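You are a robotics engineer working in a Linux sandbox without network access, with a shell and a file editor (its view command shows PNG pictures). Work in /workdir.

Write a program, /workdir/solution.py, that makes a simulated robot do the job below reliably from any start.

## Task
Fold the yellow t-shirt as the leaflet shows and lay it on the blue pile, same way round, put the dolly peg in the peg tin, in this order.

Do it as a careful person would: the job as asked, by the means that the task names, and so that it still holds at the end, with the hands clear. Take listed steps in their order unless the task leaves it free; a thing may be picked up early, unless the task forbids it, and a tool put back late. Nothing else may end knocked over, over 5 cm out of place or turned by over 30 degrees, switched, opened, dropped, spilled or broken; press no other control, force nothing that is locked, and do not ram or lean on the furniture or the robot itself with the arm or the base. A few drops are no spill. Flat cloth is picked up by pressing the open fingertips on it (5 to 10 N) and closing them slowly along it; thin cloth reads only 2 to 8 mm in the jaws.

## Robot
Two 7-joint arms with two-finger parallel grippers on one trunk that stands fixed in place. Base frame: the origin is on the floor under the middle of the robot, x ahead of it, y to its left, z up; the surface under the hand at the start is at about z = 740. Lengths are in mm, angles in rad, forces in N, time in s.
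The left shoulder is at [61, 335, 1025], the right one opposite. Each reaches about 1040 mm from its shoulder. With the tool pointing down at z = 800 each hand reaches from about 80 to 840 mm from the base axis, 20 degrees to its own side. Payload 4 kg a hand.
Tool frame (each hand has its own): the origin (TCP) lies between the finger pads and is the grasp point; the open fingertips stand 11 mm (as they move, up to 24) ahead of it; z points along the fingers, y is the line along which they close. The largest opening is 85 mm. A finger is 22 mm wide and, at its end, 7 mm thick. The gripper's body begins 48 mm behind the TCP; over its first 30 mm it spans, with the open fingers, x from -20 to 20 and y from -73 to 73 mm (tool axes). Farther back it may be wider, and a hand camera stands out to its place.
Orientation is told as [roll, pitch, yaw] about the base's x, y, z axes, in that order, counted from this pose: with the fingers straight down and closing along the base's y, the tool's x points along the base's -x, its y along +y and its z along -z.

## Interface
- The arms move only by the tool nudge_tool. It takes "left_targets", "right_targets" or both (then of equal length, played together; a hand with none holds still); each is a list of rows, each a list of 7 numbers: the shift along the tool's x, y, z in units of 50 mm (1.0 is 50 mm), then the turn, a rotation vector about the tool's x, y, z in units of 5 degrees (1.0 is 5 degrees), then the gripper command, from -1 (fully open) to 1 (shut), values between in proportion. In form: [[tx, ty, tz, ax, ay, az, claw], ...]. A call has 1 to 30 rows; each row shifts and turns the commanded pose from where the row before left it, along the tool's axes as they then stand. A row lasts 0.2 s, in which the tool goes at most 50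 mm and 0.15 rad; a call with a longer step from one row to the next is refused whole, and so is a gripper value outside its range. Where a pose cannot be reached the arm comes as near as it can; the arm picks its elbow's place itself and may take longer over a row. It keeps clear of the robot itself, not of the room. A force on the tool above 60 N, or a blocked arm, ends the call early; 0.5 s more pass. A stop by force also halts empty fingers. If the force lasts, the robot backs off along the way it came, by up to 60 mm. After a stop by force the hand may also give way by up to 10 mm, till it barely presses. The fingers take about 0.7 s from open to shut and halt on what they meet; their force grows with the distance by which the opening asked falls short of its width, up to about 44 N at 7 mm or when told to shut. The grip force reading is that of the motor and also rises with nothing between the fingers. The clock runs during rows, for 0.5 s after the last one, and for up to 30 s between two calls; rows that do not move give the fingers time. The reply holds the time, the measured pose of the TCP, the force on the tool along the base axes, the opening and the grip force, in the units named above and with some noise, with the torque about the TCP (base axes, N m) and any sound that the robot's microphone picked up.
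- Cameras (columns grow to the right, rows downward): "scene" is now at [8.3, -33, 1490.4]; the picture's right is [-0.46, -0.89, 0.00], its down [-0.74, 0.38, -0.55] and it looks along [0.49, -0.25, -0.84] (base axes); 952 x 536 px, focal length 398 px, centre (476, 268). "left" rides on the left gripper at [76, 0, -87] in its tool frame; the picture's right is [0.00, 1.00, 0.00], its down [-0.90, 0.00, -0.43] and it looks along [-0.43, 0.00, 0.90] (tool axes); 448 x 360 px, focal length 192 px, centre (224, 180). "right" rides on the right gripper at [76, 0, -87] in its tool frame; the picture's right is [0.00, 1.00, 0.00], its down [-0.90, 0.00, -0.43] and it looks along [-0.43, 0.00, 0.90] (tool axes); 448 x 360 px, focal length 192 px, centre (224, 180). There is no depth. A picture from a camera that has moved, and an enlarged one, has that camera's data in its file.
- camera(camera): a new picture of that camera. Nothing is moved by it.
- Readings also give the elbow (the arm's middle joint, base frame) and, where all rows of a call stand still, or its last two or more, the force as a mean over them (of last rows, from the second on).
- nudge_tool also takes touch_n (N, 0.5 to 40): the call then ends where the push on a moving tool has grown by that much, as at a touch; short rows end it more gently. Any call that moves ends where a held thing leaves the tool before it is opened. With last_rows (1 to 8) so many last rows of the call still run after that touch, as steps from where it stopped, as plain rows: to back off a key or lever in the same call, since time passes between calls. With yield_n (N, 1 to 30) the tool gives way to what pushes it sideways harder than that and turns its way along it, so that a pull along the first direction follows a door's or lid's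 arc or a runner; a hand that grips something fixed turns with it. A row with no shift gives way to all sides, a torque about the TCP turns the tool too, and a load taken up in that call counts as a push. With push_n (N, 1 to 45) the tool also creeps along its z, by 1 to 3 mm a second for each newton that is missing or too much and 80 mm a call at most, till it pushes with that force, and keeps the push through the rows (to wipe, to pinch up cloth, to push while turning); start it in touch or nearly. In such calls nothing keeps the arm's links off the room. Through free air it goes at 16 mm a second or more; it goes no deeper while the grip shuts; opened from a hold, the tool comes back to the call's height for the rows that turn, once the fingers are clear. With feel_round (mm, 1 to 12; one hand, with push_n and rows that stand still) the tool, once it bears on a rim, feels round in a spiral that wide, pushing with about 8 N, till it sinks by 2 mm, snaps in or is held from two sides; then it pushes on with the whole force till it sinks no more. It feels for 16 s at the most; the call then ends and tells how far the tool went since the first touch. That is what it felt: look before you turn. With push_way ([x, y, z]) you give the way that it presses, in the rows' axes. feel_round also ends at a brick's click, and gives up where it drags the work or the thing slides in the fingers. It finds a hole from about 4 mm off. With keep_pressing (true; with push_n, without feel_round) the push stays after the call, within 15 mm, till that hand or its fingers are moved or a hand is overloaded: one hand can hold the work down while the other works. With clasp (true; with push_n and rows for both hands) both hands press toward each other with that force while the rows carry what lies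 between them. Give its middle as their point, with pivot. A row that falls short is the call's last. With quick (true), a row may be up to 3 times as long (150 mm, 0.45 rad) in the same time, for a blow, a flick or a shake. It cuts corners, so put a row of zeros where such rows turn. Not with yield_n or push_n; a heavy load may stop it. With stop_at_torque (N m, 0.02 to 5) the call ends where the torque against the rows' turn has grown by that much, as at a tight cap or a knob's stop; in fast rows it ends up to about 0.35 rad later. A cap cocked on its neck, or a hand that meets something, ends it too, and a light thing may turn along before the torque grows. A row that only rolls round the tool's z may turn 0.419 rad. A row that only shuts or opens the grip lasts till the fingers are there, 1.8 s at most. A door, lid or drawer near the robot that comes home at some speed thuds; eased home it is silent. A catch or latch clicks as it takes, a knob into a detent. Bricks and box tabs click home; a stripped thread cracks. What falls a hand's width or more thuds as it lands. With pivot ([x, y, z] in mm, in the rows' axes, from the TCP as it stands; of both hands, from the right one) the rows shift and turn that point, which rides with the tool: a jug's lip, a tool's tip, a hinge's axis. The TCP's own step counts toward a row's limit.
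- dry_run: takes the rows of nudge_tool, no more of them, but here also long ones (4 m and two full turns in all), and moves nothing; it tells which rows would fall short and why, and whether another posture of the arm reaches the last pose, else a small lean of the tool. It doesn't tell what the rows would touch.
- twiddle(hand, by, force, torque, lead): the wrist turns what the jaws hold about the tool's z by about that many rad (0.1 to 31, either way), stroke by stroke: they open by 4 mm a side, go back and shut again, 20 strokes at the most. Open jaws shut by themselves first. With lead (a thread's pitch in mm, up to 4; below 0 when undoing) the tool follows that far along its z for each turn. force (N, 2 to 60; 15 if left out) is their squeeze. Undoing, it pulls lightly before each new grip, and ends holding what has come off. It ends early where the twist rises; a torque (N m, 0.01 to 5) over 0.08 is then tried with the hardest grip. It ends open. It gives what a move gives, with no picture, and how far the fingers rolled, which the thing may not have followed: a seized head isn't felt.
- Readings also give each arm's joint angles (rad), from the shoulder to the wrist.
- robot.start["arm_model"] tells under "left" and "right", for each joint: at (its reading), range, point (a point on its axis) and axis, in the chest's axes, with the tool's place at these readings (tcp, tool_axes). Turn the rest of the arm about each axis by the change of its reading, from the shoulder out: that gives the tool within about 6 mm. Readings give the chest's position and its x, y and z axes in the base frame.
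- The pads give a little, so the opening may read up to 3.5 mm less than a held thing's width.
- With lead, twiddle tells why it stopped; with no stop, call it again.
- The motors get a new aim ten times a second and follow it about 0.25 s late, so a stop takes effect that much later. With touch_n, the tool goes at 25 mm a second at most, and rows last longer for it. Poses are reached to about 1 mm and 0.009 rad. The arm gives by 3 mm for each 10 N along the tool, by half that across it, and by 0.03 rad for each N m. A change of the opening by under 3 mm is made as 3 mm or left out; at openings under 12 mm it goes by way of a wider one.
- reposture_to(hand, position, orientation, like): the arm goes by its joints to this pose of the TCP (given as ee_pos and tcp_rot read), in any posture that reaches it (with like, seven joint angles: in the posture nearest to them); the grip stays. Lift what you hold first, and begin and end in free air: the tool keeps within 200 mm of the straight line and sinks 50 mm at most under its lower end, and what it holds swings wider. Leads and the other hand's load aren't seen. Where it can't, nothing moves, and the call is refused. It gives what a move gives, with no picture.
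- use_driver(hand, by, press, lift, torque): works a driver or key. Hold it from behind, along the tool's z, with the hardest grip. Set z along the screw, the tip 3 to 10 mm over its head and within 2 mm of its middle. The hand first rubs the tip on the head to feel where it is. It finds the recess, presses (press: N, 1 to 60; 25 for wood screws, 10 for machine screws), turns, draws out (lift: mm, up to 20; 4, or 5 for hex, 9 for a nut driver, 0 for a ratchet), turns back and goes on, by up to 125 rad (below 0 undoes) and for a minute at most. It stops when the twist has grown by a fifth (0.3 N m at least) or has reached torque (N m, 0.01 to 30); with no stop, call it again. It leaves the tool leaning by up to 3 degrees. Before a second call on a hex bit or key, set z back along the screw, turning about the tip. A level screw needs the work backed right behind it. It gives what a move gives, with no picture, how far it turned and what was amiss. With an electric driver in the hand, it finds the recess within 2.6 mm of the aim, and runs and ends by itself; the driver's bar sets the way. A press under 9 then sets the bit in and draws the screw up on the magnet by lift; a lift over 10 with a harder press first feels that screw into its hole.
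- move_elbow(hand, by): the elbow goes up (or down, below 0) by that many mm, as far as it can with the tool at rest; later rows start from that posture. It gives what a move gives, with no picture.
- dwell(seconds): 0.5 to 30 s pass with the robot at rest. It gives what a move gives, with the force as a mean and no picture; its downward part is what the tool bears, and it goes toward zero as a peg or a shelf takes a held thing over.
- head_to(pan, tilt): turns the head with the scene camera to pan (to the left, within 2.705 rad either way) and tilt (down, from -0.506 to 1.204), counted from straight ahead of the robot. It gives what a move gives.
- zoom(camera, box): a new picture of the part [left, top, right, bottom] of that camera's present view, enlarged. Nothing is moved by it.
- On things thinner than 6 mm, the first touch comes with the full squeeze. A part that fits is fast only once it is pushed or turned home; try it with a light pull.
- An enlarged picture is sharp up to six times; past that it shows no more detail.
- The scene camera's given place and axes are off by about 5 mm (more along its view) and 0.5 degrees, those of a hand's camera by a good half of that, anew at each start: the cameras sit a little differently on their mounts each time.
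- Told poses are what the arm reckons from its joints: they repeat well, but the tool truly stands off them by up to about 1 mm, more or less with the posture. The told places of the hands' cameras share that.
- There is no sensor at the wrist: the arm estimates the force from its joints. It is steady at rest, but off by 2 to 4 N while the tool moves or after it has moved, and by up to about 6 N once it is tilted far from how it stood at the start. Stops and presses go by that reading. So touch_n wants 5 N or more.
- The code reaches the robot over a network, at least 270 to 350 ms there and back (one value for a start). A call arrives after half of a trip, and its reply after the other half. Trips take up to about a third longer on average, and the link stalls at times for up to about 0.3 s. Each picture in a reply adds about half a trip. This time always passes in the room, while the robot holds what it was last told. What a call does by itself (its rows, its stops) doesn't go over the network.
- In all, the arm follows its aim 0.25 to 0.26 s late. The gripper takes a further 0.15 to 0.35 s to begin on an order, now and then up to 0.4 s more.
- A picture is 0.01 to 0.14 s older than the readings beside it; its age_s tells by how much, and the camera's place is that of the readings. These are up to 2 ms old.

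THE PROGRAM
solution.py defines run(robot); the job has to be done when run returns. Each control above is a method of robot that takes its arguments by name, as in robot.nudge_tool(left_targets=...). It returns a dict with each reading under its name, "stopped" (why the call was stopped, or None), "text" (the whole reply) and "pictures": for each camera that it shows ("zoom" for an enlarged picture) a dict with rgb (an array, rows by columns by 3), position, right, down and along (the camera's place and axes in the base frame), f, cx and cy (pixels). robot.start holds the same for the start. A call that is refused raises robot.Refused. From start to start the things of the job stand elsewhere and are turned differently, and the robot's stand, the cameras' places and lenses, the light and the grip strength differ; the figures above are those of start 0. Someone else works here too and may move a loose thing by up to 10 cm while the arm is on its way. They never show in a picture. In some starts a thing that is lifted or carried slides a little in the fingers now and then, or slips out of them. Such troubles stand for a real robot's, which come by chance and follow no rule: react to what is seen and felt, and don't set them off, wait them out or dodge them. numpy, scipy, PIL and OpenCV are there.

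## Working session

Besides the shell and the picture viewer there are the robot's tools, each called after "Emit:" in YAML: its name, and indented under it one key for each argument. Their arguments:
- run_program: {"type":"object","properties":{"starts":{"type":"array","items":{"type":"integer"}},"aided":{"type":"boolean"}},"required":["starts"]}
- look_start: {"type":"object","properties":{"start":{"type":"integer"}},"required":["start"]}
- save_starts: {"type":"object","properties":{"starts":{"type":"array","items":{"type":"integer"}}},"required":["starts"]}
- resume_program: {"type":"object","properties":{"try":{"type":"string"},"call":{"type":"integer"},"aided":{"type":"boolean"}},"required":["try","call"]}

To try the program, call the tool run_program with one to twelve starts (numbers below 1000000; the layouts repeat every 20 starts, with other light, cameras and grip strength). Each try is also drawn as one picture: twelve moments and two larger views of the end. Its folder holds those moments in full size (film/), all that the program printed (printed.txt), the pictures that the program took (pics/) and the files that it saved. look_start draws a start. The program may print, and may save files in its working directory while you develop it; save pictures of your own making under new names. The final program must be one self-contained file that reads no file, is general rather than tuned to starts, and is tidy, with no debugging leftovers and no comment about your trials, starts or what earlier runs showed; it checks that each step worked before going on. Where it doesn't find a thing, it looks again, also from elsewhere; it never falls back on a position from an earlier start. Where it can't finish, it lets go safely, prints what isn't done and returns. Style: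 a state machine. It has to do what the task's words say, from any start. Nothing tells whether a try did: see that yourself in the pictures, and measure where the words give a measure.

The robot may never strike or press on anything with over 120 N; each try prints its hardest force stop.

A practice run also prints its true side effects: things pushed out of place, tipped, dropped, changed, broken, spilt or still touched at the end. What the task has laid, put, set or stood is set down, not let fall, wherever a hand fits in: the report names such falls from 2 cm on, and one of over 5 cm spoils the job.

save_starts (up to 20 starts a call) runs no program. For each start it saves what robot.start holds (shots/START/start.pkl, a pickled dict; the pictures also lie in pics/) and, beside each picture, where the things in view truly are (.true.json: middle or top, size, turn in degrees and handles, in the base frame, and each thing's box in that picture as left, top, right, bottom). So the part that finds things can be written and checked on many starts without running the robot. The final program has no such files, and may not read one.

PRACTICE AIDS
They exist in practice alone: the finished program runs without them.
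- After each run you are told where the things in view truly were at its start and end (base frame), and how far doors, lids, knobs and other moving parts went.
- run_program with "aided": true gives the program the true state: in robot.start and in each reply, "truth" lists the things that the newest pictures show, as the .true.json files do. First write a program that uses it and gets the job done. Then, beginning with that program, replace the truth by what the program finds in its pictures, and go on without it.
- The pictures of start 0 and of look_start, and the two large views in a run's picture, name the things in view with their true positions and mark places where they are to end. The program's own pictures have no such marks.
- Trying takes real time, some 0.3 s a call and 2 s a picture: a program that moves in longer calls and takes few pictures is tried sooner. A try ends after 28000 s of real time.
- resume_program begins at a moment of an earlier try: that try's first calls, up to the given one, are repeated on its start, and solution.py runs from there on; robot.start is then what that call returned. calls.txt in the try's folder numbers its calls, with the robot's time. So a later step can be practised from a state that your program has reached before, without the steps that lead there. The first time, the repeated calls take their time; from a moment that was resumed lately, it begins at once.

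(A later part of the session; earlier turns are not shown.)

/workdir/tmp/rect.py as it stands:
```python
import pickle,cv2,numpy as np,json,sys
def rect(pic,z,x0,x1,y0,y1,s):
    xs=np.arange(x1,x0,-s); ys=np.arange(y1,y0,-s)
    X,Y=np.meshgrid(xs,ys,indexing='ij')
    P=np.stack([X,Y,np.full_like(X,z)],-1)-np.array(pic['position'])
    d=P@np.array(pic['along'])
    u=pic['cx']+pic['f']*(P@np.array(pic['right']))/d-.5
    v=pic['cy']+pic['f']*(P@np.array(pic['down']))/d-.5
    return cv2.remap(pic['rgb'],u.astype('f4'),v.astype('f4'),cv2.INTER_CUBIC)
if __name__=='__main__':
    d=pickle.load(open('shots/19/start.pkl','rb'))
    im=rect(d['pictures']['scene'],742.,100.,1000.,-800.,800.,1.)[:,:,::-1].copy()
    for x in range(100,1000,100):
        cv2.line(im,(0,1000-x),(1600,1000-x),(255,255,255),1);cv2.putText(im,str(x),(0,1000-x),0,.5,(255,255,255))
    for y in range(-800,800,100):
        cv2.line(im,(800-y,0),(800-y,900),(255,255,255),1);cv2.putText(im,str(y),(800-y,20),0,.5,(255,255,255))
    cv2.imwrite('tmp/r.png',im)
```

```bash
cd /workdir && sed -n 800,1170p core.py
```

```text
        self.start_views = []

    # -------- the shirt

    def survey(self):
        self.eyes.turn_head()
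        self.arms.rest()
        outline, self.overview = self.eyes.search("shirt", find_shirt), self.eyes.last
        if not shows_print(self.overview, outline):
            self.spread = self.look_at_shirt(Garment, CLOTH, outline.mean(0))
            return State.FOLD_RIGHT
        self.measure_spread_shirt([])
        self.pile = self.eyes.search("pile", find_pile)
        if not self.pile.collar_is_back():
            print("The pile's collar does not seem to point away from the robot.")
        hem = self.shirt.at(self.shirt.foot(self.shirt.middle), self.shirt.middle)
        sleeve_span = np.ptp(self.shirt.v) / 2
        self.place = np.array([hem[0] + np.interp(hem[0], [190, 350], [25, -5]),
                               max(0, self.pile.outline[:, 1].max() + sleeve_span + 16)])
        self.peg = self.search_peg()
        return State.CLEAR_PEG if self.swept_by_shirt(ends_of(self.peg)).any() else State.TURN_FACE_DOWN

    def measure_spread_shirt(self, more_views):
        told = [View(view.picture, view.camera) for view in [self.overview] + self.start_views + more_views]
        self.eyes.fix = calibrate(told)
        self.overview = View(told[0].picture, told[0].camera, self.eyes.fix[told[0].camera])
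        self.shirt = Garment(shirt_edges(self.overview)[0], 180)

    def swept_by_shirt(self, points):
        """Which points the shirt will cover or brush as it is turned face down."""
        by_sleeve = points[..., 0] < self.place[0] + 0.58 * self.shirt.length
        middle = max(self.place[1], self.shirt.outline[:, 1].mean())
        edge = np.where(by_sleeve, self.place[1] + np.ptp(self.shirt.v) / 2, middle + self.shirt.half)
        return points[..., 1] < edge + 35

    def look_at_shirt(self, kind, z, centre=None):
        """The face-down shirt, with u running away from the robot."""
        view = self.eyes.look_closely(self.spread.outline.mean(0) if centre is None else centre, 295)
        return kind(self.eyes.search("shirt", lambda v: find_shirt(v, z), view), 0)

    def shoulder_pinches(self):
        shirt, poses = self.shirt, {}
        for hand, side in SIDE.items():
            v = shirt.middle - side * SHOULDER_GRIP
            seam = shirt.end(v - 40, v + 40, -1)
            outward = wrap(shirt.angle - 180 - np.degrees(np.arctan(seam[1])))
            poses[hand] = pinch_pose(hand, shirt.at(seam(v), v), outward, side * 110, SHOULDER_PINCH)
        return poses

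    def turn_face_down(self):
        """Lifts the shirt by its shoulders, swings it out and lays it down toward the robot."""
        arms, eyes = self.arms, self.eyes
        arms.move({hand: [alter(p, z=TABLE + 110)] for hand, p in self.shoulder_pinches().items()})
        hand_views = [eyes.look(hand) for hand in SIDE]
        eyes.check_unmoved(self.shirt.outline)
        self.measure_spread_shirt(hand_views)
        arms.move({hand: [p] for hand, p in self.shoulder_pinches().items()})
        arms.pinch(SIDE, SHOULDER_PINCH)

        shirt, (x, y) = self.shirt, self.place
        half = distance(arms.now["left"][:2], arms.now["right"][:2]) / 2 + 6
        aside = (shirt.at(shirt.foot(shirt.middle), shirt.middle)[1] - y) / 2

        def both(*keys):
            return {hand: [pose((x + ahead, y + left + side * half), TABLE + height, side * 90, (-pitch, -side * roll))
                           for ahead, left, height, pitch, roll in keys] for hand, side in SIDE.items()}

        swing = both((300, aside, 300, 20, 5), (350, 0, 435, 45, 5), (490, 0, 435, 60, 5))
        arms.carry({hand: [alter(arms.now[hand], 25 * shirt.eu, up=50)] + swing[hand] for hand in SIDE}, step=42)
        arms.carry(both((445, 0, 385, 55, 5), (250, 0, 195, 35, 5), (85, 0, 35, 20, 2.5), (55, 0, 10, 20, 0)), step=30)
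        let_go = {hand: alter(p, opening=30) for hand, p in arms.now.items()}
        arms.release({hand: [p, alter(p, (-20, 0), up=25), alter(p, z=TABLE + 120)] for hand, p in let_go.items()})
        arms.withdraw()

        self.spread = self.look_at_shirt(Garment, CLOTH, self.place + (shirt.length / 2, 0))
        if shows_print(eyes.last, self.spread.outline) or self.spread.area < 0.8 * shirt.area:
            raise Trouble("it does not lie spread out face down")
        return State.FOLD_RIGHT

    def fold_right(self):
        self.fold_side(-1)
        return State.FOLD_LEFT

    def fold_left(self):
        self.fold_side(1)
        return State.FOLD_HEM

    def fold_side(self, side):
        """One hand takes the sleeve and the other the hem's corner, and they swing inward."""
        arms = self.arms
        hem_hand = "left" if side > 0 else "right"
        sleeve_hand = OTHER[hem_hand]
        shirt, middle = self.squared(self.look_at_shirt(Garment, CLOTH))
        out = side * shirt.ev

        v = side * (np.max(side * shirt.v) - 30)
        sleeve, sleeve_out = edge_near(shirt.outline, shirt.at(shirt.end(v - 3, v + 3, -1)(v), v))
        u = shirt.foot(middle + side * 130) - 24
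        corner = shirt.at(u, shirt.side(u - 70, u, side)(u))
        outward = {sleeve_hand: wrap(sleeve_out, shirt.angle + side * 90), hem_hand: shirt.angle + side * 90}
        poses = {sleeve_hand: pinch_pose(sleeve_hand, sleeve, sleeve_out, -side * 150, SIDE_PINCH, lean=25),
                 hem_hand: pinch_pose(hem_hand, corner, outward[hem_hand], 0, SIDE_PINCH, lean=8)}
        overhang = {hand: poses[hand][:2] @ out - side * middle - line
                    for hand, line in ((sleeve_hand, SLEEVE_TURN), (hem_hand, HEM_TURN))}
        hands = [hand for hand in SIDE if overhang[hand] > 5]

        if hands:
            arms.move({hand: [alter(poses[hand], -out * 200 * (hand == sleeve_hand), z=TABLE + 90)] for hand in hands})
            self.eyes.check_unmoved(shirt.outline)
            arms.move({hand: [alter(poses[hand], z=TABLE + 45), poses[hand]] for hand in hands})
            arms.pinch(hands, SIDE_PINCH)
            paths, ways = {}, {}
            for hand in hands:
                p = poses[hand]
                ways[hand] = mirrored(unit(outward[hand]), out)
                if hand == hem_hand:
                    lean, height = 40 * ways[hand] + mirrored(p[4:6], out), 14
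                else:
                    # Close to the trunk, a stronger lean would bring the elbow against the neck.
                    lean = np.interp(p[0], [300, 440], [19, 35]) * ways[hand] - 10 * out
                    height = 16 if side > 0 else 12
                yaw = p[3] - 2 * (outward[hand] - outward[hem_hand])
                paths[hand] = arc(p, pose(p[:2] - 2 * overhang[hand] * out, TABLE + height, yaw, lean), 16)
            arms.carry(paths)
            self.slip_off(ways)
            arms.withdraw(last=hem_hand)

        outline = self.look_at_shirt(Garment, CLOTH).outline
        width = FOLDED_WIDTH if side > 0 else (FOLDED_WIDTH + np.ptp(self.spread.v)) / 2
        if np.ptp(outline @ shirt.ev) > width + 2.5 * TOLERANCE:
            raise Trouble("that side still sticks out")

    def squared(self, shirt):
        """The shirt squared to its left edge while that is unfolded, else to its right; and its middle line."""
        side, half = (1, self.spread.half) if shirt.half > 0.67 * self.spread.half else (-1, FOLDED_WIDTH / 2)
        if shirt.half < 0.93 * self.spread.half:
            shirt = Garment(shirt.outline, shirt.angle, square_to=(side,))
        return shirt, shirt.edge[side](shirt.waist) - side * half

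    def slip_off(self, ways):
        """Opens the fingers and draws them off the cloth's edge, each along its way."""
        keys = {}
        for hand, way in ways.items():
            p = alter(reachable(hand, self.arms.now[hand]), 4 * way, up=7, opening=22)
            keys[hand] = [p, alter(p, 25 * way, up=14), alter(p, 35 * way, up=100)]
        self.arms.release(keys)

    def fold_hem(self):
        arms = self.arms
        strip = self.look_at_shirt(Garment, CLOTH + 3)
        if strip.length > 1.5 * FOLDED_LENGTH:
            poses = {}
            for hand, side in SIDE.items():
                v = strip.middle + side * (strip.half - 20)
                poses[hand] = pinch_pose(hand, strip.at(strip.foot(v), v), strip.angle, side * 270, HEM_PINCH, lean=4)
            arms.move({hand: [alter(p, SIDE[hand] * 30 * strip.ev, z=TABLE + 70)] for hand, p in poses.items()})
            self.eyes.check_unmoved(strip.outline, CLOTH + 3)
            arms.move({hand: [alter(p, z=TABLE + 35), p] for hand, p in poses.items()})
            arms.pinch(SIDE, HEM_PINCH)
            hem = strip.collar + strip.length
            angle = bearing(strip.between_sides(hem - 70, hem - 15)
                            - strip.between_sides(strip.collar + 45, strip.collar + 105))
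            axis, fold = unit(angle), strip.at(strip.collar + strip.length / 2 + HEM_FOLD, strip.middle)
            flat = {hand: pose(fold + mirrored(p[:2] - fold, axis), TABLE + 24, p[3] + 2 * (angle - strip.angle), p[4:6])
                    for hand, p in poses.items()}
            for pitch in range(35, -1, -5):
                ends = {hand: tipped(p, -axis * pitch) for hand, p in flat.items()}
                if all(stretch(hand, p) > MIN_STRETCH + 5 for hand, p in ends.items()):
                    break
            arms.carry({hand: arc(poses[hand], ends[hand], 22) for hand in SIDE})
            self.slip_off({hand: -axis for hand in SIDE})
            arms.withdraw()
        if self.look_at_shirt(Bundle, TABLE + 14).length > FOLDED_LENGTH + 3 * TOLERANCE:
            raise Trouble("the hem is not at the collar")
        return State.LAY_ON_PILE

    def over_pile(self, hand, grip, roll, key):
        """A pose over the pile; `key` is the way from its near edge, the height and the pitch."""
        pile, (ahead, height, pitch) = self.pile, key
        xy = pile.at(pile.foot(pile.middle) - ahead, pile.middle - SIDE[hand] * grip)
        z = PILE_TOP + height + corner_drop(roll)
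        p = pose(xy, z, BUNDLE_YAW[hand] + pile.angle - 180, -pile.ev * SIDE[hand] * roll)
        return tipped(p, pile.eu * pitch)

    def plan_laying(self, grip, length):
        """The keys of the laying, and for each hand the least roll with which it reaches them all."""
        def reaches(hand, roll):
            return all(MIN_STRETCH + 7 < stretch(hand, self.over_pile(hand, grip, roll, key)) < MAX_STRETCH
                       for key in keys)

        landing = LAY_END + length + LAY_DRAG
        for pitch, most in ((15, 35), (20, 40), (30, 45), (40, 45), (45, 50), (50, 55), (55, 60)):
            for last in (10, 0, -10, -20, 20):
                keys = [(landing + 5, length + 32, pitch), (landing, length - 3, pitch),
                        (LAY_END + 50, 38, last), (LAY_END + 10, 17, last), (LAY_END, 14, last)]
                choices = {"left": range(20, most + 1, 5), "right": range(15, 31, 5)}
                rolls = {hand: next((roll for roll in choices[hand] if reaches(hand, roll)), None) for hand in SIDE}
                if None not in rolls.values():
                    return keys, rolls
        raise Trouble("the pile is out of reach")

    def lay_on_pile(self):
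        """Hangs the bundle by its fold, lands its collar end on the pile and lays it toward the robot."""
        arms, eyes = self.arms, self.eyes
        self.pile = eyes.search("pile", find_pile)
        bundle = self.look_at_shirt(Bundle, TABLE + 14)
        grip = bundle.half - 28
        length = bundle.foot(bundle.middle) - bundle.end(bundle.middle - grip, bundle.middle + grip, -1)(bundle.middle)
        keys, rolls = self.plan_laying(grip, length)
        poses = {}
        for hand, side in SIDE.items():
            v = bundle.middle + side * grip
            xy = bundle.at(bundle.foot(v) - BUNDLE_PINCH.depth + BUNDLE_PINCH.opening / 2, v)
            lean = side * rolls[hand] * bundle.ev
            p = on_cloth(pose(xy, 0, BUNDLE_YAW[hand] + bundle.angle, lean, BUNDLE_PINCH.opening), 8)
            poses[hand] = tipped(p, 10 * bundle.eu)     # the outer finger down to the table
        arms.move({hand: [alter(p, SIDE[hand] * 30 * bundle.ev, z=TABLE + 80)] for hand, p in poses.items()})
        eyes.check_unmoved(bundle.outline, TABLE + 14)
        arms.move({hand: [alter(p, z=TABLE + 50), p] for hand, p in poses.items()})
        arms.pinch(SIDE, BUNDLE_PINCH)
        arms.carry({hand: [alter(p, -40 * bundle.eu, z=z) for z in (TABLE + 110, PILE_TOP + keys[0][1])]
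                    for hand, p in arms.now.items()}, step=35)

        pile = find_pile(eyes.look())
        if pile and distance(pile.centre, self.pile.centre) > 12:
            self.pile = pile
        paths = {hand: [self.over_pile(hand, grip, rolls[hand], key) for key in keys] for hand in SIDE}
        arms.carry({hand: path[:1] for hand, path in paths.items()}, step=35, settle=6)
        arms.carry({hand: path[1:] for hand, path in paths.items()}, step=20)
        arms.release({hand: [alter(p, up=up, opening=40) for up in (3, 45, 100)] for hand, p in arms.now.items()})
        return State.SMOOTH

    def smooth(self):
        """Presses down the places where the cloth bulges after the laying."""
        arms, pile = self.arms, self.pile
        arms.move({"left": [alter(rest_pose("left"), (0, -150), up=20)]})
        arms.rest()
        for u, v, turn in PATS:
            above = upright_pose("right", pile.centre + pile.at(u, v), PILE_TOP + 55, pile.angle + turn, 40)
            arms.move({"right": [alter(above, up=20), above]})
            arms.touch_down("right", PILE_TOP - 4)
            arms.move({"right": [above]})
        arms.move({"right": [alter(rest_pose("right"), up=20)]})
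        return State.CHECK_PILE

    def check_pile(self):
        self.arms.rest()
        shirt, pile = self.eyes.search("folded shirt", find_shirt_on_pile), self.pile
        laid = Shape(shirt.outline, pile.angle)
        gaps = [np.percentile(mine, share) - np.percentile(theirs, share)
                for mine, theirs in ((laid.u, pile.u), (laid.v, pile.v)) for share in (3, 97)]
        if np.max(np.abs(gaps)) > 1.5 * TOLERANCE:
            print(f"Not done: an edge of the shirt lies {np.max(np.abs(gaps)):.0f} mm off the pile's.")
        return State.LOOK_FOR_PEG

    # -------- the peg

    def search_peg(self):
        def plausible(centre):
            return all(distance(centre, place) > 30 for place in self.no_peg_at)

        try:
            return self.eyes.search("peg", lambda view: find_peg(view, plausible))
        except Trouble:
            self.no_peg_at.clear()
            raise

    def clear_peg(self):
        wish = self.place + (0.75 * self.shirt.length, 310)
        barred = self.swept_by_shirt(GRID)
        self.shift_peg(self.eyes.search("free place", lambda view: find_free_spot(view, wish, barred)))
        return State.SURVEY

    def look_for_peg(self):
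        self.peg = self.search_peg()
        tin = self.tin = self.eyes.search("tin", find_tin)
        offsets = ends_of(self.peg) - tin.centre
        if (np.all(abs(offsets @ unit(tin.angle)) < tin.length / 2 + 5)
                and np.all(abs(offsets @ unit(tin.angle + 90)) < tin.width / 2 + 5)):
            return State.DONE
        within_reach = stretch("right", pose(self.peg.centre, TABLE + 70, 0)) < MAX_STRETCH - 30
        return State.PEG_TO_TIN if within_reach else State.PASS_PEG

    def pass_peg(self):
        wish = self.spread.outline.mean(0)
        self.shift_peg(self.eyes.search("free place", lambda view: find_free_spot(view, wish)))
        return State.LOOK_FOR_PEG

    def holds_peg(self):
        return 9 < self.arms.width(self.arms.holding) < 24

    def pick_peg(self, hand):
        """Hovers over the peg till the hand's camera finds it where it was expected, then takes it."""
        arms, peg = self.arms, self.peg

        def over(box, height):
            return upright_pose(hand, box.centre, TABLE + height, box.angle, 46)

        def seen_near(box):
            for height in (60, 130):
                arms.move({hand: [over(box, height)]})
                seen = find_peg(self.eyes.look(hand), lambda centre: distance(centre, box.centre) < 130)
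                if seen:
                    return seen
            self.no_peg_at.append(box.centre)
            raise Trouble("the peg is not under the hand")

        arms.move({hand: [over(peg, 110)]})
        for _ in range(ATTEMPTS):
            expected, peg = peg, seen_near(peg)
            if distance(peg.centre, expected.centre) < 12:
                break
        p = over(peg, 28)
        p[3] = wrap(p[3], arms.now[hand][3], 180)
        arms.move({hand: [p]})
        if arms.touch_down(hand, TABLE + PEG_GRIP) > TABLE + PEG_GRIP + 7:
            raise Trouble("the fingers met something above the table")
        arms.holding, self.no_peg_at = hand, []
        arms.grip(hand, 0)
        self.carry_peg([alter(arms.now[hand], z=TABLE + 30)])

    def carry_peg(self, keys):
        self.arms.move({self.arms.holding: keys}, step=30)
        if not self.holds_peg():
            raise Trouble("the peg is not in the hand")

    def set_peg_down(self, floor):
        """Lets the peg go on the floor below it; keeps it where something higher is in the way."""
        arms, hand = self.arms, self.arms.holding
        above = arms.now[hand]
        if arms.touch_down(hand, floor + PEG_GRIP - 2) > floor + PEG_GRIP + 18:
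            self.carry_peg([above])
            return False
        arms.holding = None
        arms.grip(hand, 28, up=2)
        arms.move({hand: [alter(arms.now[hand], z=TABLE + 140)]})
        arms.rest(hand)
        return True

    def shift_peg(self, spot):
        self.pick_peg("left")
        self.carry_peg([pose(spot, TABLE + 30, 90)])
        if not self.set_peg_down(TABLE):
            raise Trouble("the peg met something on its way down")

    def peg_to_tin(self):
        """Carries the peg low, round the pile, and lays it lengthwise in the tin."""
        tin = self.tin
        self.pick_peg("right")
        beside = self.pile.outline[:, 1].max() + 110
        yaw = wrap(tin.angle, -90, 180)
        lane = (tin.centre[0], max(beside, tin.centre[1] + 200))
        x, y = self.arms.now["right"][:2]
        self.carry_peg([pose((x, max(lane[1], y)), TABLE + 30, yaw), pose(lane, TABLE + 30, yaw)])
        for _ in range(ATTEMPTS):
            tin = find_tin(self.eyes.look()) or tin
            self.carry_peg([pose(lane, TIN_RIM + 20, yaw), pose(tin.centre, TIN_RIM + 20, wrap(tin.angle, yaw, 180))])
            if self.set_peg_down(TIN_FLOOR):
                return State.LOOK_FOR_PEG
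            self.carry_peg([pose(lane, TIN_RIM + 20, yaw)])
        raise Trouble("the peg does not go down into it")


def run(robot):
    Job(robot).run()
```

```bash
cd /workdir && cat mk.sh v2.sh; cat dev/patch.py; ls dev; cat dev/c2.py 2>/dev/null; cat dev/pl.txt; cat tmp/top.py; ls -d tries/* 2>/dev/null | tail -30; ls
```

```text
#!/bin/bash
cat core.py dev/patch.py ${1:+dev/$1.py} > solution.py; python3 -m py_compile solution.py; date
#!/bin/bash
./mk.sh $1 >/dev/null; cat dev/pl.txt >> solution.py; echo "VAR=$2" >> solution.py; python3 -m py_compile solution.py


# ======== development patch
import builtins, time, pickle, traceback, sys
_LOG=open('log.txt','a'); _T0=time.time()
def print(*a,**k): builtins.print(*a,file=_LOG,flush=True)
np.set_printoptions(precision=1,suppress=True)
def _tag():
    f=sys._getframe(2); n=[]
    while f:
        if f.f_code.co_name not in('send','play','move','_send','run','<lambda>','_w','<module>'): n.append(f.f_code.co_name)
        if f.f_code.co_name=='run': break
        f=f.f_back
    return '<'.join(n[:3])
_send0=Arms.send
def _send(s,paths,**kw):
    tag=_tag()
    if hasattr(s.robot,'gaps') and isinstance(s.robot.gaps,dict): s.robot.tag=tag
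    why=_send0(s,paths,**kw); l=s.reading
    ex=[x for x in l['text'].split('\n') if x and not x.startswith(('left_','right_','time','chest','head','truth','hardest','stops so')) and 'joints allow' not in x]
    if ex or why: print('   TEXT',tag,why,ex)
    print(tag,'t=%.1f real=%.0f'%(l['time'],time.time()-_T0),*['\n    %s %s tip%s F%s w%.1f g%.1f j%s'%(h[0],s.now[h],s.measured(h,0,0)[:3],l[h+'_ft_force'],l[h+'_width'],l[h+'_grip_force'],list(np.round(l[h+'_joint angles'],2).tolist())) for h in SIDE])
    return why
Arms.send=_send
_rp0=Arms.reposture
def _rp(s,h):
    ok=_rp0(s,h)
    if not ok: print('NOREPOSTURE',h,s.now[h])
    return ok
Arms.reposture=_rp
for _s in State:
    if _s is State.DONE: continue
    def _mk(name,f):
        def _w(self):
            print('STATE',name,'t=%.0f'%self.arms.reading['time'])
            try: return f(self)
            except Exception as e:
                if not isinstance(e,Trouble): print(traceback.format_exc())
                raise
        return _w
    setattr(Job,_s.name.lower(),_mk(_s.name,getattr(Job,_s.name.lower())))
_las0=Job.look_at_shirt
def _las(s,kind,z,centre=None):
    g0=g=_las0(s,kind,z,centre); m=g.middle
    if s.spread and g.half>110: g,m=s.squared(g)
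    print('SHAPE a %.1f mid %.0f w %.0f len %.0f area %.0f | L %.0f %.0f R %.0f %.0f'%(g.angle,g.middle,2*g.half,g.length,g.area/1000,*[sg*(g.side(u-30,u+30,sg)(u)-m) for sg in(1,-1) for u in(g.collar+80,g.collar+g.length-50)]))
    return g0
Job.look_at_shirt=_las
for _n in('with_hands_raised','with_head_turned','with_hand_cameras'):
    def _mk(name,f):
        def _w(self,find): print('SEARCH',name); return f(self,find)
        return _w
    setattr(Eyes,_n,_mk(_n,getattr(Eyes,_n)))
class _Spy:
    def __init__(s,r): s.__dict__['r']=r
    def __getattr__(s,n):
        f=getattr(s.r,n)
        if n not in('camera','zoom'): return f
        def g(**k):
            o=f(**k)
            for t in o.get('truth',[]):
                if t['name'] in('yellow t-shirt','dolly peg'): print('TRUTH',{k:t[k] for k in t if k not in('box','size')})
            return o
        return g
def which(robot):
    key=tuple(robot.start['left_ee_pos'][:2])
    L={0:(531.1,113.4),1:(486.5,242.2),2:(514.7,173.2),3:(433.0,153.6),4:(451.7,83.8),5:(457.5,45.8),6:(554.2,293.8),7:(492.3,230.4),8:(465.8,280.9),9:(509.9,187.6),10:(523.5,346.0),11:(509.1,188.6),12:(491.5,233.4),13:(470.1,272.6),14:(375.3,25.2),15:(548.2,304.2),16:(512.1,181.5),17:(423.5,178.8),18:(505.1,199.8),19:(497.9,219.0)}
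    return min(L,key=lambda k:np.hypot(L[k][0]-key[0],L[k][1]-key[1]))
VARIANTS={}
def run(robot):
    V=VARIANTS.get(which(robot),{}); print('VARIANT',V); globals().update(V)
    job=Job(_Spy(robot)); job.run(); print('END t=%.0f'%job.arms.reading['time'])
    pickle.dump(job.eyes.fix,open('fix.pkl','wb'))
    if job.pile:
        job.eyes.look(); job.eyes.look_closely(job.pile.centre+(60,0),200); scan(job,job.pile.centre); AFTER(job)
def resumed(robot,fix):
    robot.start.setdefault('pictures',{})
    for h in SIDE: robot.start['pictures'].setdefault(h,dict(right=[1,0,0],down=[0,1,0],along=[0,0,1],position=[0,0,0],cx=0,cy=0))
    job=Job(_Spy(robot)); job.eyes.fix['scene']=np.array(fix); job.eyes.look(); job.spread=Garment(find_shirt(job.eyes.scene),0); return job
_rel0=Arms.release
def _rel(s,keys):
    tag=_tag()
    def look(w):
        if isinstance(s.robot,_Spy) and type(s.robot.r).__name__!='Fake' and 'lay_on' in tag:
            for t in s.robot.r.camera(camera='scene').get('truth',[]):
                if t['name']=='yellow t-shirt': print('NECK',w,t['neck'],t['centre'])
    look('before'); _rel0(s,keys); look('after')
Arms.release=_rel
def scan(job,centre,z=PILE_TOP,hand='right'):
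    arms=job.arms; V=[]; s=SIDE[hand]
    for d in((0,0),(60,0),(0,60),(-60,0),(0,-60)):
        arms.move({hand:[pose(centre+d+np.array([0,-s*20]),z+135,s*90,opening=85)]*3}); V.append(job.eyes.look(hand).picture)
    arms.move({hand:[alter(rest_pose(hand),up=40)]})
    import glob; pickle.dump((centre,z,V),open('scan%d.pkl'%len(glob.glob('scan*.pkl')),'wb'))
def AFTER(job): pass
a1.py
b1.py
c1.py
c2.py
l1.py
p1.py
patch.py
pl.txt
r1.py
s1.py
t1.py
PL={}
def prep(robot):
    robot.start.setdefault('pictures',{})
    for h in SIDE: robot.start['pictures'].setdefault(h,dict(right=[1,0,0],down=[0,1,0],along=[0,0,1],position=[0,0,0],cx=0,cy=0))
    job=Job(_Spy(robot)); arms=job.arms
    mid=(arms.now['left'][:2]+arms.now['right'][:2])/2
    k=min(PL,key=lambda k:distance(PL[k]['mid'],mid)); P=PL[k]; print('CASE',k); job.eyes.fix['scene']=np.array(P['fix']); job.place=np.array(P['place'])
    for h in SIDE: arms.now[h][6]=0
    arms.trail={h:[arms.now[h]] for h in SIDE}
    x,y=job.place; half=distance(arms.now["left"][:2], arms.now["right"][:2]) / 2 + VAR.get('stretch',6)
    def both(*keys):
        return {hand: [pose((x + ahead, y + left + side * half), TABLE + height, side * 90, (-pitch, -side * roll))
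                       for ahead, left, height, pitch, roll in keys] for hand, side in SIDE.items()}
    return job,both,P
def run(robot):
    job,both,P=prep(robot); arms,eyes=job.arms,job.eyes
    def snap():
        for c in VAR.get('cams',()): eyes.look(c)
    swing = both((300, P['aside'], 300, 20, 5), *VAR.get('up',((350, 0, 435, 45, 5), (490, 0, 435, 60, 5))))
    arms.carry({hand: [alter(arms.now[hand], 25 * unit(P['ang']), up=50)] + swing[hand] for hand in SIDE}, step=42,settle=VAR.get('settle',0)); snap()
    for ks in VAR.get('down',[((445, 0, 385, 55, 5), (250, 0, 195, 35, 5), (85, 0, 35, 20, 2.5), (55, 0, 10, 20, 0))]):
        arms.carry(both(*ks),step=VAR.get('step',30)); snap()
    let_go = {hand: alter(p, opening=30) for hand, p in arms.now.items()}
    arms.release({hand: [p, alter(p, (-20, 0), up=25), alter(p, z=TABLE + 120)] for hand, p in let_go.items()})
    arms.move_roughly({h:[alter(rest_pose(h),up=0)] for h in SIDE}); eyes.look(); job.look_at_shirt(Garment,CLOTH,job.place+(220,0))
PL= {'027_start8303': {'fix': [2.427, -9.351, 5.407, -0.725, -0.381, 0.297], 'place': [340.3, 0.0], 'aside': -13.2, 'ang': 179.3, 'mid': [729.0, -31.0]}, '027_start301': {'fix': [-1.616, 5.262, 2.571, 0.51, -0.34, -0.022], 'place': [254.2, 0.0], 'aside': 18.9, 'ang': 184.9, 'mid': [622.0, 71.0]}, '027_start7317': {'fix': [-1.092, 0.552, 4.683, 0.281, -0.317, 0.127], 'place': [212.2, 0.0], 'aside': 36.6, 'ang': 179.8, 'mid': [572.0, 71.0]}, '025_start167': {'fix': [2.739, -0.76, 5.352, 0.566, 0.372, 0.383], 'place': [302.7, 30.4], 'aside': 2.9, 'ang': 177.2, 'mid': [683.0, 18.0]}, '027_start6313': {'fix': [3.081, 5.341, 2.671, 0.054, -0.713, 0.284], 'place': [229.4, 65.2], 'aside': -11.8, 'ang': 185.1, 'mid': [591.0, 76.0]}}
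# usage: top.py run cols scale starts...   rectified zooms, one row per start
import sys,cv2,numpy as np,json,glob
sys.path.insert(0,'/workdir/tmp')
def load(f):
    p=json.load(open(f[:-4]+'.json')); p['rgb']=cv2.imread(f); return p
from rect import rect
if __name__=='__main__':
    run,cols,s=sys.argv[1],int(sys.argv[2]),float(sys.argv[3]); ims=[]
    sel=None
    args=sys.argv[4:]
    if args and args[0].startswith('i='): sel=[int(x) for x in args[0][2:].split(',')]; args=args[1:]
    ds=[f'runs/{run}_start{k}' for k in args] or sorted(glob.glob(f'runs/{run}_start*'))
    for d in ds:
        fs=sorted(glob.glob(d+'/pics/*zoom.png'))
        if sel: fs=[fs[i] for i in sel if -len(fs)<=i<len(fs)]
        for f in fs:
            p=load(f); full=rect(p,745.,100.,900.,-800.,500.,4.)
            hsv=cv2.cvtColor(full,cv2.COLOR_BGR2HSV); m=(hsv[...,0]>18)&(hsv[...,0]<35)&(hsv[...,1]>130)&(hsv[...,2]>110)
            m=cv2.morphologyEx(m.astype('u1'),cv2.MORPH_OPEN,np.ones((5,5)))
            i,j=np.nonzero(m)
            if len(i)==0: continue
            cx,cy=900-4*(i.min()+i.max())/2,500-4*(j.min()+j.max())/2
            hw=max(130,(j.max()-j.min())*2+20); hh=250 if i.max()-i.min()>80 else 150
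            hw=270 if hw>200 else 190 if hw>135 else 135
            im=rect(p,745.,cx-hh,cx+hh,cy-hw,cy+hw,s)
            cv2.putText(im,d[5:8]+' '+d.split('start')[1]+' '+f.split('/')[-1][:3],(3,14),0,.5,(255,255,255),1); ims.append(im)
    rows=[];cur=[]
    for im in ims:
        if sum(x.shape[1] for x in cur)+im.shape[1]>cols: rows.append(cur);cur=[]
        cur.append(im)
    rows.append(cur)
    rows=[np.hstack([np.pad(x,((0,max(y.shape[0] for y in r)-x.shape[0]+2),(0,2),(0,0))) for x in r]) for r in rows]
    W=max(r.shape[1] for r in rows)
    cv2.imwrite('tmp/a.png',np.vstack([np.pad(r,((0,0),(0,W-r.shape[1]),(0,0))) for r in rows]))
__pycache__
core.py
dev
mk.sh
old
pics
runs
shots
solution.py
start0
tmp
v2.sh
var.sh
```

```bash
cd /workdir && ./v2.sh c2 "dict(stretch=-6)" && ls runs | tail -12
```

```text
028_start6313
029_start8303
030_start8303
031_start301
032_start7317
033_start8303
034_start301
035_start7317
036_start8303
037_start7317
038_start8303
039_start7317
```

Emit:
resume_program:
  try: "027_start8303"
  call: 13
  aided: true

```text
start 8303: the program ran to its end; ended at 48 s after 6 calls; force stops 0; side effects: none; picture: runs/040_start8303/film.png
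truly, at the start (base frame, mm): yellow t-shirt middle [578.0, -29.0, 742.0], its own corners (two of the hem, then the upper outer ends) [[349.0, 140.0, 742.0], [345.0, -193.0, 742.0], [690.0, -283.0, 743.0], [696.0, 222.0, 743.0]], the middle of its top edge [781.0, -32.0, 742.0], 100% lying open; dolly peg middle [383.0, 363.0, 748.0], turned -163.0 degrees; peg tin top [665.0, -500.0, 744.0], turned -90.0 degrees; folded blue t-shirt middle [459.0, -515.0, 771.0], turned -86.0 degrees; folded blue t-shirt middle [460.0, -509.0, 750.0], turned -88.0 degrees; peg tin middle [665.0, -500.0, 757.0], turned -90.0 degrees
truly, at the end (base frame, mm): yellow t-shirt middle [530.0, -1.0, 744.0], its own corners (two of the hem, then the upper outer ends) [[757.0, 162.0, 742.0], [753.0, -165.0, 742.0], [424.0, -246.0, 747.0], [425.0, 244.0, 749.0]], the middle of its top edge [342.0, -1.0, 742.0], 99% lying open; dolly peg middle [383.0, 363.0, 748.0], turned -163.0 degrees; peg tin top [665.0, -500.0, 744.0], turned -90.0 degrees; folded blue t-shirt middle [459.0, -515.0, 771.0], turned -86.0 degrees; folded blue t-shirt middle [460.0, -509.0, 750.0], turned -88.0 degrees; peg tin middle [665.0, -500.0, 757.0], turned -90.0 degrees
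```

Emit:
resume_program:
  try: "027_start301"
  call: 13
  aided: true

```text
start 301: the program ran to its end; ended at 48 s after 6 calls; force stops 0; side effects: none; picture: runs/041_start301/film.png
truly, at the start (base frame, mm): yellow t-shirt middle [472.0, 58.0, 742.0], its own corners (two of the hem, then the upper outer ends) [[228.0, 205.0, 742.0], [255.0, -127.0, 742.0], [607.0, -184.0, 743.0], [565.0, 319.0, 743.0]], the middle of its top edge [674.0, 75.0, 742.0], 100% lying open; dolly peg middle [427.0, 313.0, 748.0], turned -19.0 degrees; peg tin top [565.0, -400.0, 744.0], turned -90.0 degrees; peg tin middle [565.0, -400.0, 757.0], turned -90.0 degrees; folded blue t-shirt middle [383.0, -426.0, 771.0], turned -89.0 degrees; leaflet middle [805.0, -50.0, 873.0], turned -93.0 degrees; folded blue t-shirt middle [382.0, -423.0, 750.0], turned -92.0 degrees
truly, at the end (base frame, mm): yellow t-shirt middle [446.0, -3.0, 743.0], its own corners (two of the hem, then the upper outer ends) [[677.0, 155.0, 742.0], [665.0, -167.0, 742.0], [337.0, -245.0, 748.0], [336.0, 246.0, 747.0]], the middle of its top edge [259.0, -1.0, 742.0], 99% lying open; dolly peg middle [427.0, 313.0, 748.0], turned -19.0 degrees; peg tin top [565.0, -400.0, 744.0], turned -90.0 degrees; folded blue t-shirt middle [383.0, -426.0, 771.0], turned -89.0 degrees; folded blue t-shirt middle [382.0, -423.0, 750.0], turned -92.0 degrees; peg tin middle [565.0, -400.0, 757.0], turned -90.0 degrees
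```

Emit:
resume_program:
  try: "027_start7317"
  call: 13
  aided: true

```text
start 7317: the program ran to its end; ended at 47 s after 6 calls; force stops 0; side effects: none; picture: runs/042_start7317/film.png
truly, at the start (base frame, mm): yellow t-shirt middle [420.0, 73.0, 742.0], its own corners (two of the hem, then the upper outer ends) [[189.0, 240.0, 742.0], [188.0, -93.0, 742.0], [534.0, -180.0, 743.0], [536.0, 325.0, 743.0]], the middle of its top edge [623.0, 72.0, 742.0], 100% lying open; dolly peg middle [327.0, 361.0, 748.0], turned 110.0 degrees; peg tin top [565.0, -350.0, 744.0], turned -90.0 degrees; peg tin middle [565.0, -350.0, 757.0], turned -90.0 degrees; folded blue t-shirt middle [352.0, -393.0, 771.0], turned -94.0 degrees; leaflet middle [824.0, 8.0, 873.0], turned -88.0 degrees; folded blue t-shirt middle [350.0, -394.0, 750.0], turned -97.0 degrees
truly, at the end (base frame, mm): yellow t-shirt middle [407.0, -3.0, 743.0], its own corners (two of the hem, then the upper outer ends) [[636.0, 153.0, 742.0], [626.0, -165.0, 743.0], [300.0, -245.0, 751.0], [295.0, 244.0, 747.0]], the middle of its top edge [219.0, -2.0, 742.0], 98% lying open; dolly peg middle [327.0, 361.0, 748.0], turned 110.0 degrees; peg tin top [565.0, -350.0, 744.0], turned -90.0 degrees; folded blue t-shirt middle [352.0, -393.0, 771.0], turned -94.0 degrees; folded blue t-shirt middle [350.0, -394.0, 750.0], turned -97.0 degrees; peg tin middle [565.0, -350.0, 757.0], turned -90.0 degrees
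```

Emit:
resume_program:
  try: "027_start6313"
  call: 32
  aided: true

```text
start 6313: the program ran to its end; ended at 71 s after 6 calls; force stops 0; side effects: none; picture: runs/043_start6313/film.png
truly, at the start (base frame, mm): yellow t-shirt middle [440.0, 64.0, 742.0], its own corners (two of the hem, then the upper outer ends) [[195.0, 209.0, 742.0], [224.0, -122.0, 742.0], [576.0, -178.0, 743.0], [532.0, 325.0, 743.0]], the middle of its top edge [642.0, 81.0, 742.0], 100% lying open; dolly peg middle [304.0, 363.0, 748.0], turned 109.0 degrees; peg tin top [565.0, -350.0, 744.0], turned -90.0 degrees; folded blue t-shirt middle [366.0, -313.0, 771.0], turned -74.0 degrees; folded blue t-shirt middle [364.0, -304.0, 750.0], turned -77.0 degrees; leaflet middle [819.0, 61.0, 873.0], turned -89.0 degrees; peg tin middle [565.0, -350.0, 757.0], turned -90.0 degrees
truly, at the end (base frame, mm): yellow t-shirt middle [427.0, 66.0, 744.0], its own corners (two of the hem, then the upper outer ends) [[654.0, 234.0, 744.0], [654.0, -95.0, 743.0], [313.0, -180.0, 746.0], [334.0, 257.0, 741.0]], the middle of its top edge [233.0, 68.0, 742.0], 98% lying open; dolly peg middle [569.0, 379.0, 748.0], turned 90.0 degrees; peg tin top [565.0, -350.0, 744.0], turned -90.0 degrees; folded blue t-shirt middle [366.0, -313.0, 771.0], turned -74.0 degrees; folded blue t-shirt middle [364.0, -304.0, 750.0], turned -77.0 degrees; peg tin middle [565.0, -350.0, 757.0], turned -90.0 degrees
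```

```bash
cd /workdir && python3 tmp/top.py '04[0-3]' 1900 1.2 i=-1
```

```text
(no output)
```

View /workdir/tmp/a.png

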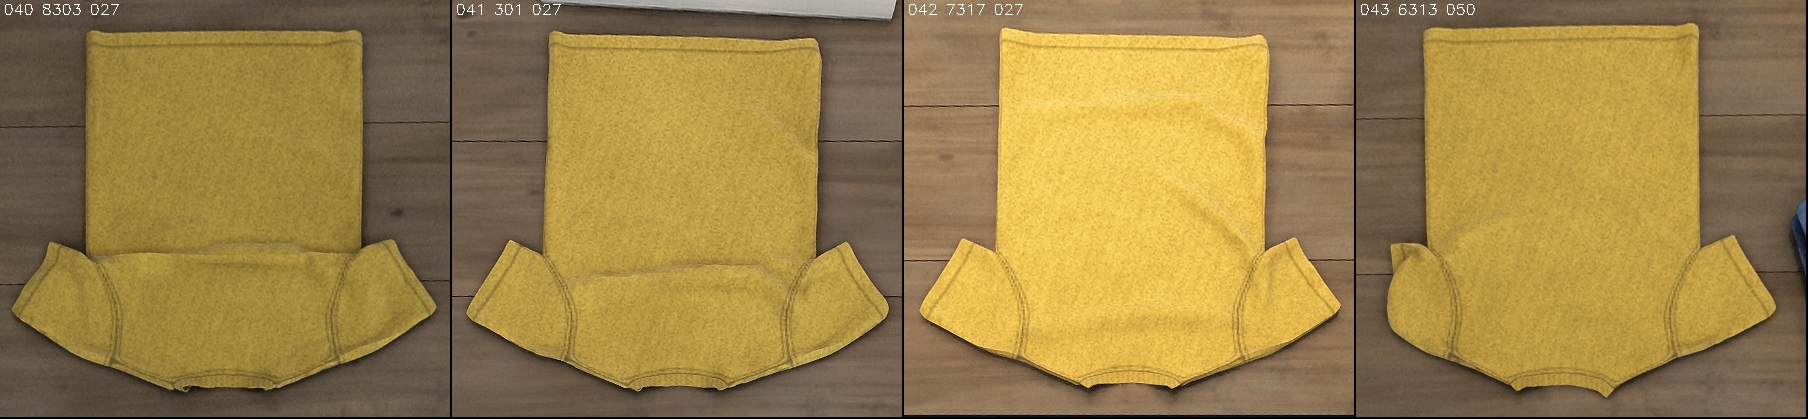

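```bash
cd /workdir && python3 tmp/top.py '027' 1900 1.8 i=0; grep -h SHAPE runs/04[0-3]*/log.txt; grep -h SHAPE runs/026*/log.txt | awk 'NR%7==1' | head -20
```

```text
SHAPE a -0.4 mid 3 w 330 len 425 area 151 | L 234 164 R 233 164
SHAPE a -1.7 mid 11 w 327 len 430 area 151 | L 236 164 R 229 164
SHAPE a -1.4 mid 9 w 323 len 426 area 149 | L 235 162 R 228 162
SHAPE a 0.7 mid 61 w 329 len 446 area 151 | L 196 165 R 221 164
SHAPE a -0.5 mid 10 w 331 len 443 area 154 | L 214 165 R 212 165
SHAPE a 1.0 mid 1 w 176 len 230 area 38 | L 89 87 R 88 87
SHAPE a -1.2 mid 20 w 169 len 230 area 37 | L 85 83 R 86 83
SHAPE a -0.1 mid 5 w 182 len 446 area 77 | L 93 92 R 84 92
SHAPE a -4.0 mid 54 w 181 len 438 area 79 | L 87 92 R 108 92
SHAPE a -1.5 mid 75 w 241 len 445 area 111 | L 215 164 R 82 76
SHAPE a 0.0 mid 23 w 254 len 441 area 115 | L 218 162 R 87 93
SHAPE a 2.1 mid 8 w 328 len 426 area 150 | L 234 163 R 233 163
SHAPE a -2.3 mid 27 w 324 len 434 area 151 | L 228 163 R 218 163
SHAPE a -1.6 mid 21 w 175 len 231 area 38 | L 88 87 R 88 87
SHAPE a -1.0 mid 66 w 176 len 228 area 37 | L 87 88 R 87 89
SHAPE a 4.4 mid -38 w 162 len 442 area 71 | L 101 79 R 77 86
SHAPE a 1.5 mid -13 w 165 len 442 area 73 | L 91 82 R 85 81
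SHAPE a -1.2 mid 30 w 256 len 433 area 114 | L 229 162 R 91 95
```

View /workdir/tmp/a.png

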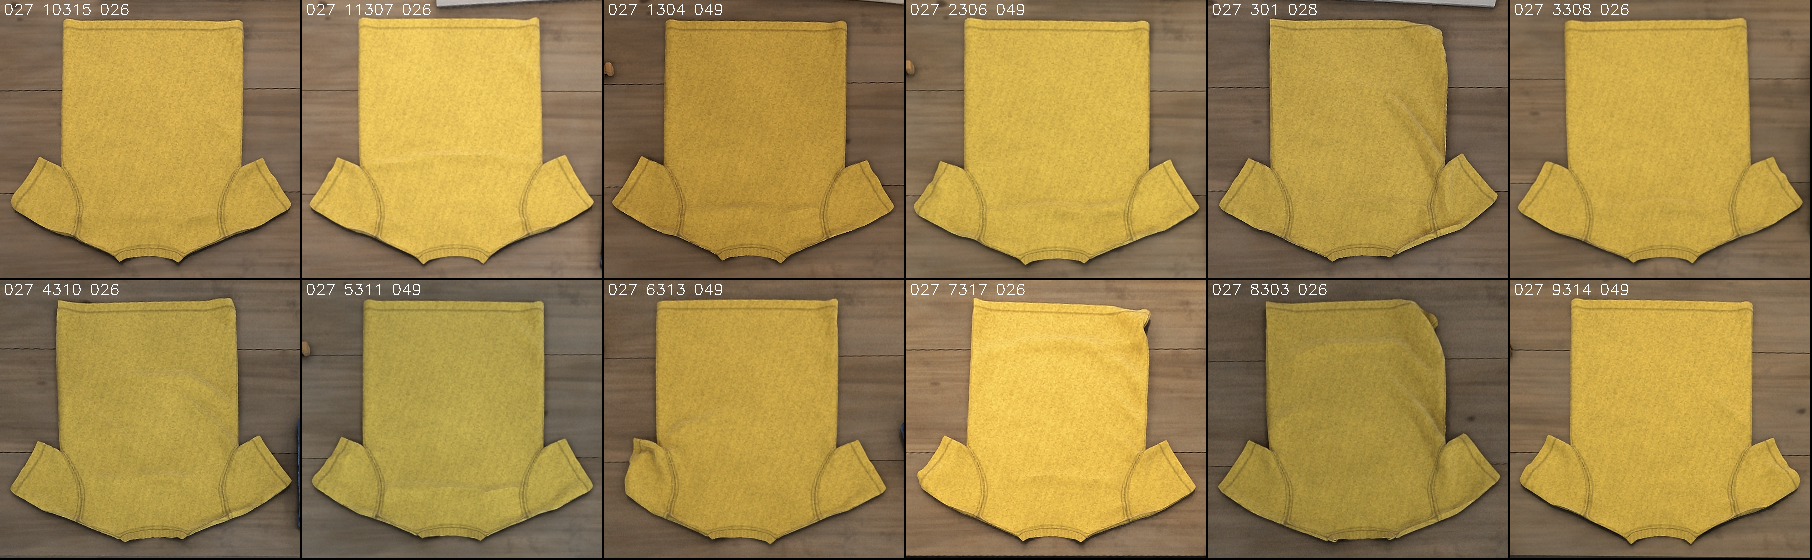

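```bash
cd /workdir && ./v2.sh c2 "dict(stretch=0)"
```

```text
(no output)
```

Emit:
resume_program:
  try: "027_start8303"
  call: 13

```text
start 8303: the program ran to its end; ended at 48 s after 6 calls; force stops 0; side effects: none; picture: runs/044_start8303/film.png
truly, at the start (base frame, mm): yellow t-shirt middle [578.0, -29.0, 742.0], its own corners (two of the hem, then the upper outer ends) [[349.0, 140.0, 742.0], [345.0, -193.0, 742.0], [690.0, -283.0, 743.0], [696.0, 222.0, 743.0]], the middle of its top edge [781.0, -32.0, 742.0], 100% lying open; dolly peg middle [383.0, 363.0, 748.0], turned -163.0 degrees; peg tin top [665.0, -500.0, 744.0], turned -90.0 degrees; folded blue t-shirt middle [459.0, -515.0, 771.0], turned -86.0 degrees; folded blue t-shirt middle [460.0, -509.0, 750.0], turned -88.0 degrees; peg tin middle [665.0, -500.0, 757.0], turned -90.0 degrees
truly, at the end (base frame, mm): yellow t-shirt middle [529.0, -3.0, 744.0], its own corners (two of the hem, then the upper outer ends) [[753.0, 159.0, 749.0], [729.0, -157.0, 752.0], [427.0, -251.0, 751.0], [418.0, 241.0, 751.0]], the middle of its top edge [341.0, -8.0, 742.0], 97% lying open; dolly peg middle [383.0, 363.0, 748.0], turned -163.0 degrees; peg tin top [665.0, -500.0, 744.0], turned -90.0 degrees; folded blue t-shirt middle [459.0, -515.0, 771.0], turned -86.0 degrees; folded blue t-shirt middle [460.0, -509.0, 750.0], turned -88.0 degrees; peg tin middle [665.0, -500.0, 757.0], turned -90.0 degrees
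```

Emit:
resume_program:
  try: "027_start301"
  call: 13
  aided: true

```text
start 301: the program ran to its end; ended at 47 s after 6 calls; force stops 0; side effects: none; picture: runs/045_start301/film.png
truly, at the start (base frame, mm): yellow t-shirt middle [472.0, 58.0, 742.0], its own corners (two of the hem, then the upper outer ends) [[228.0, 205.0, 742.0], [255.0, -127.0, 742.0], [607.0, -184.0, 743.0], [565.0, 319.0, 743.0]], the middle of its top edge [674.0, 75.0, 742.0], 100% lying open; dolly peg middle [427.0, 313.0, 748.0], turned -19.0 degrees; peg tin top [565.0, -400.0, 744.0], turned -90.0 degrees; peg tin middle [565.0, -400.0, 757.0], turned -90.0 degrees; folded blue t-shirt middle [383.0, -426.0, 771.0], turned -89.0 degrees; leaflet middle [805.0, -50.0, 873.0], turned -93.0 degrees; folded blue t-shirt middle [382.0, -423.0, 750.0], turned -92.0 degrees
truly, at the end (base frame, mm): yellow t-shirt middle [444.0, -8.0, 743.0], its own corners (two of the hem, then the upper outer ends) [[673.0, 153.0, 742.0], [656.0, -155.0, 742.0], [340.0, -250.0, 748.0], [335.0, 240.0, 746.0]], the middle of its top edge [253.0, -8.0, 742.0], 99% lying open; dolly peg middle [427.0, 313.0, 748.0], turned -19.0 degrees; peg tin top [565.0, -400.0, 744.0], turned -90.0 degrees; folded blue t-shirt middle [383.0, -426.0, 771.0], turned -89.0 degrees; folded blue t-shirt middle [382.0, -423.0, 750.0], turned -92.0 degrees; peg tin middle [565.0, -400.0, 757.0], turned -90.0 degrees
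```

Emit:
resume_program:
  try: "027_start7317"
  call: 13
  aided: true

```text
start 7317: the program ran to its end; ended at 46 s after 6 calls; force stops 0; side effects: none; picture: runs/046_start7317/film.png
truly, at the start (base frame, mm): yellow t-shirt middle [420.0, 73.0, 742.0], its own corners (two of the hem, then the upper outer ends) [[189.0, 240.0, 742.0], [188.0, -93.0, 742.0], [534.0, -180.0, 743.0], [536.0, 325.0, 743.0]], the middle of its top edge [623.0, 72.0, 742.0], 100% lying open; dolly peg middle [327.0, 361.0, 748.0], turned 110.0 degrees; peg tin top [565.0, -350.0, 744.0], turned -90.0 degrees; peg tin middle [565.0, -350.0, 757.0], turned -90.0 degrees; folded blue t-shirt middle [352.0, -393.0, 771.0], turned -94.0 degrees; leaflet middle [824.0, 8.0, 873.0], turned -88.0 degrees; folded blue t-shirt middle [350.0, -394.0, 750.0], turned -97.0 degrees
truly, at the end (base frame, mm): yellow t-shirt middle [406.0, -1.0, 743.0], its own corners (two of the hem, then the upper outer ends) [[637.0, 157.0, 742.0], [629.0, -168.0, 743.0], [293.0, -245.0, 751.0], [299.0, 249.0, 747.0]], the middle of its top edge [211.0, 3.0, 742.0], 100% lying open; dolly peg middle [327.0, 361.0, 748.0], turned 110.0 degrees; peg tin top [565.0, -350.0, 744.0], turned -90.0 degrees; folded blue t-shirt middle [352.0, -393.0, 771.0], turned -94.0 degrees; folded blue t-shirt middle [350.0, -394.0, 750.0], turned -97.0 degrees; peg tin middle [565.0, -350.0, 757.0], turned -90.0 degrees
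```

Emit:
resume_program:
  try: "027_start6313"
  call: 32
  aided: true

```text
start 6313: the program ran to its end; ended at 71 s after 6 calls; force stops 0; side effects: none; picture: runs/047_start6313/film.png
truly, at the start (base frame, mm): yellow t-shirt middle [440.0, 64.0, 742.0], its own corners (two of the hem, then the upper outer ends) [[195.0, 209.0, 742.0], [224.0, -122.0, 742.0], [576.0, -178.0, 743.0], [532.0, 325.0, 743.0]], the middle of its top edge [642.0, 81.0, 742.0], 100% lying open; dolly peg middle [304.0, 363.0, 748.0], turned 109.0 degrees; peg tin top [565.0, -350.0, 744.0], turned -90.0 degrees; folded blue t-shirt middle [366.0, -313.0, 771.0], turned -74.0 degrees; folded blue t-shirt middle [364.0, -304.0, 750.0], turned -77.0 degrees; leaflet middle [819.0, 61.0, 873.0], turned -89.0 degrees; peg tin middle [565.0, -350.0, 757.0], turned -90.0 degrees
truly, at the end (base frame, mm): yellow t-shirt middle [425.0, 67.0, 743.0], its own corners (two of the hem, then the upper outer ends) [[653.0, 231.0, 742.0], [651.0, -96.0, 742.0], [310.0, -178.0, 748.0], [333.0, 280.0, 741.0]], the middle of its top edge [232.0, 71.0, 742.0], 98% lying open; dolly peg middle [569.0, 379.0, 748.0], turned 90.0 degrees; peg tin top [565.0, -350.0, 744.0], turned -90.0 degrees; folded blue t-shirt middle [366.0, -313.0, 771.0], turned -74.0 degrees; folded blue t-shirt middle [364.0, -304.0, 750.0], turned -77.0 degrees; peg tin middle [565.0, -350.0, 757.0], turned -90.0 degrees
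```

```bash
cd /workdir && python3 tmp/top.py '04[4-7]' 1900 1.2 i=-1;  grep -h SHAPE runs/04[4-7]*/log.txt
```

```text
SHAPE a 2.6 mid -29 w 324 len 425 area 150 | L 234 159 R 234 158
SHAPE a -0.6 mid -3 w 325 len 438 area 151 | L 227 162 R 217 161
SHAPE a -2.2 mid 15 w 328 len 445 area 153 | L 220 164 R 204 163
SHAPE a 0.2 mid 64 w 330 len 442 area 151 | L 206 164 R 222 164
```

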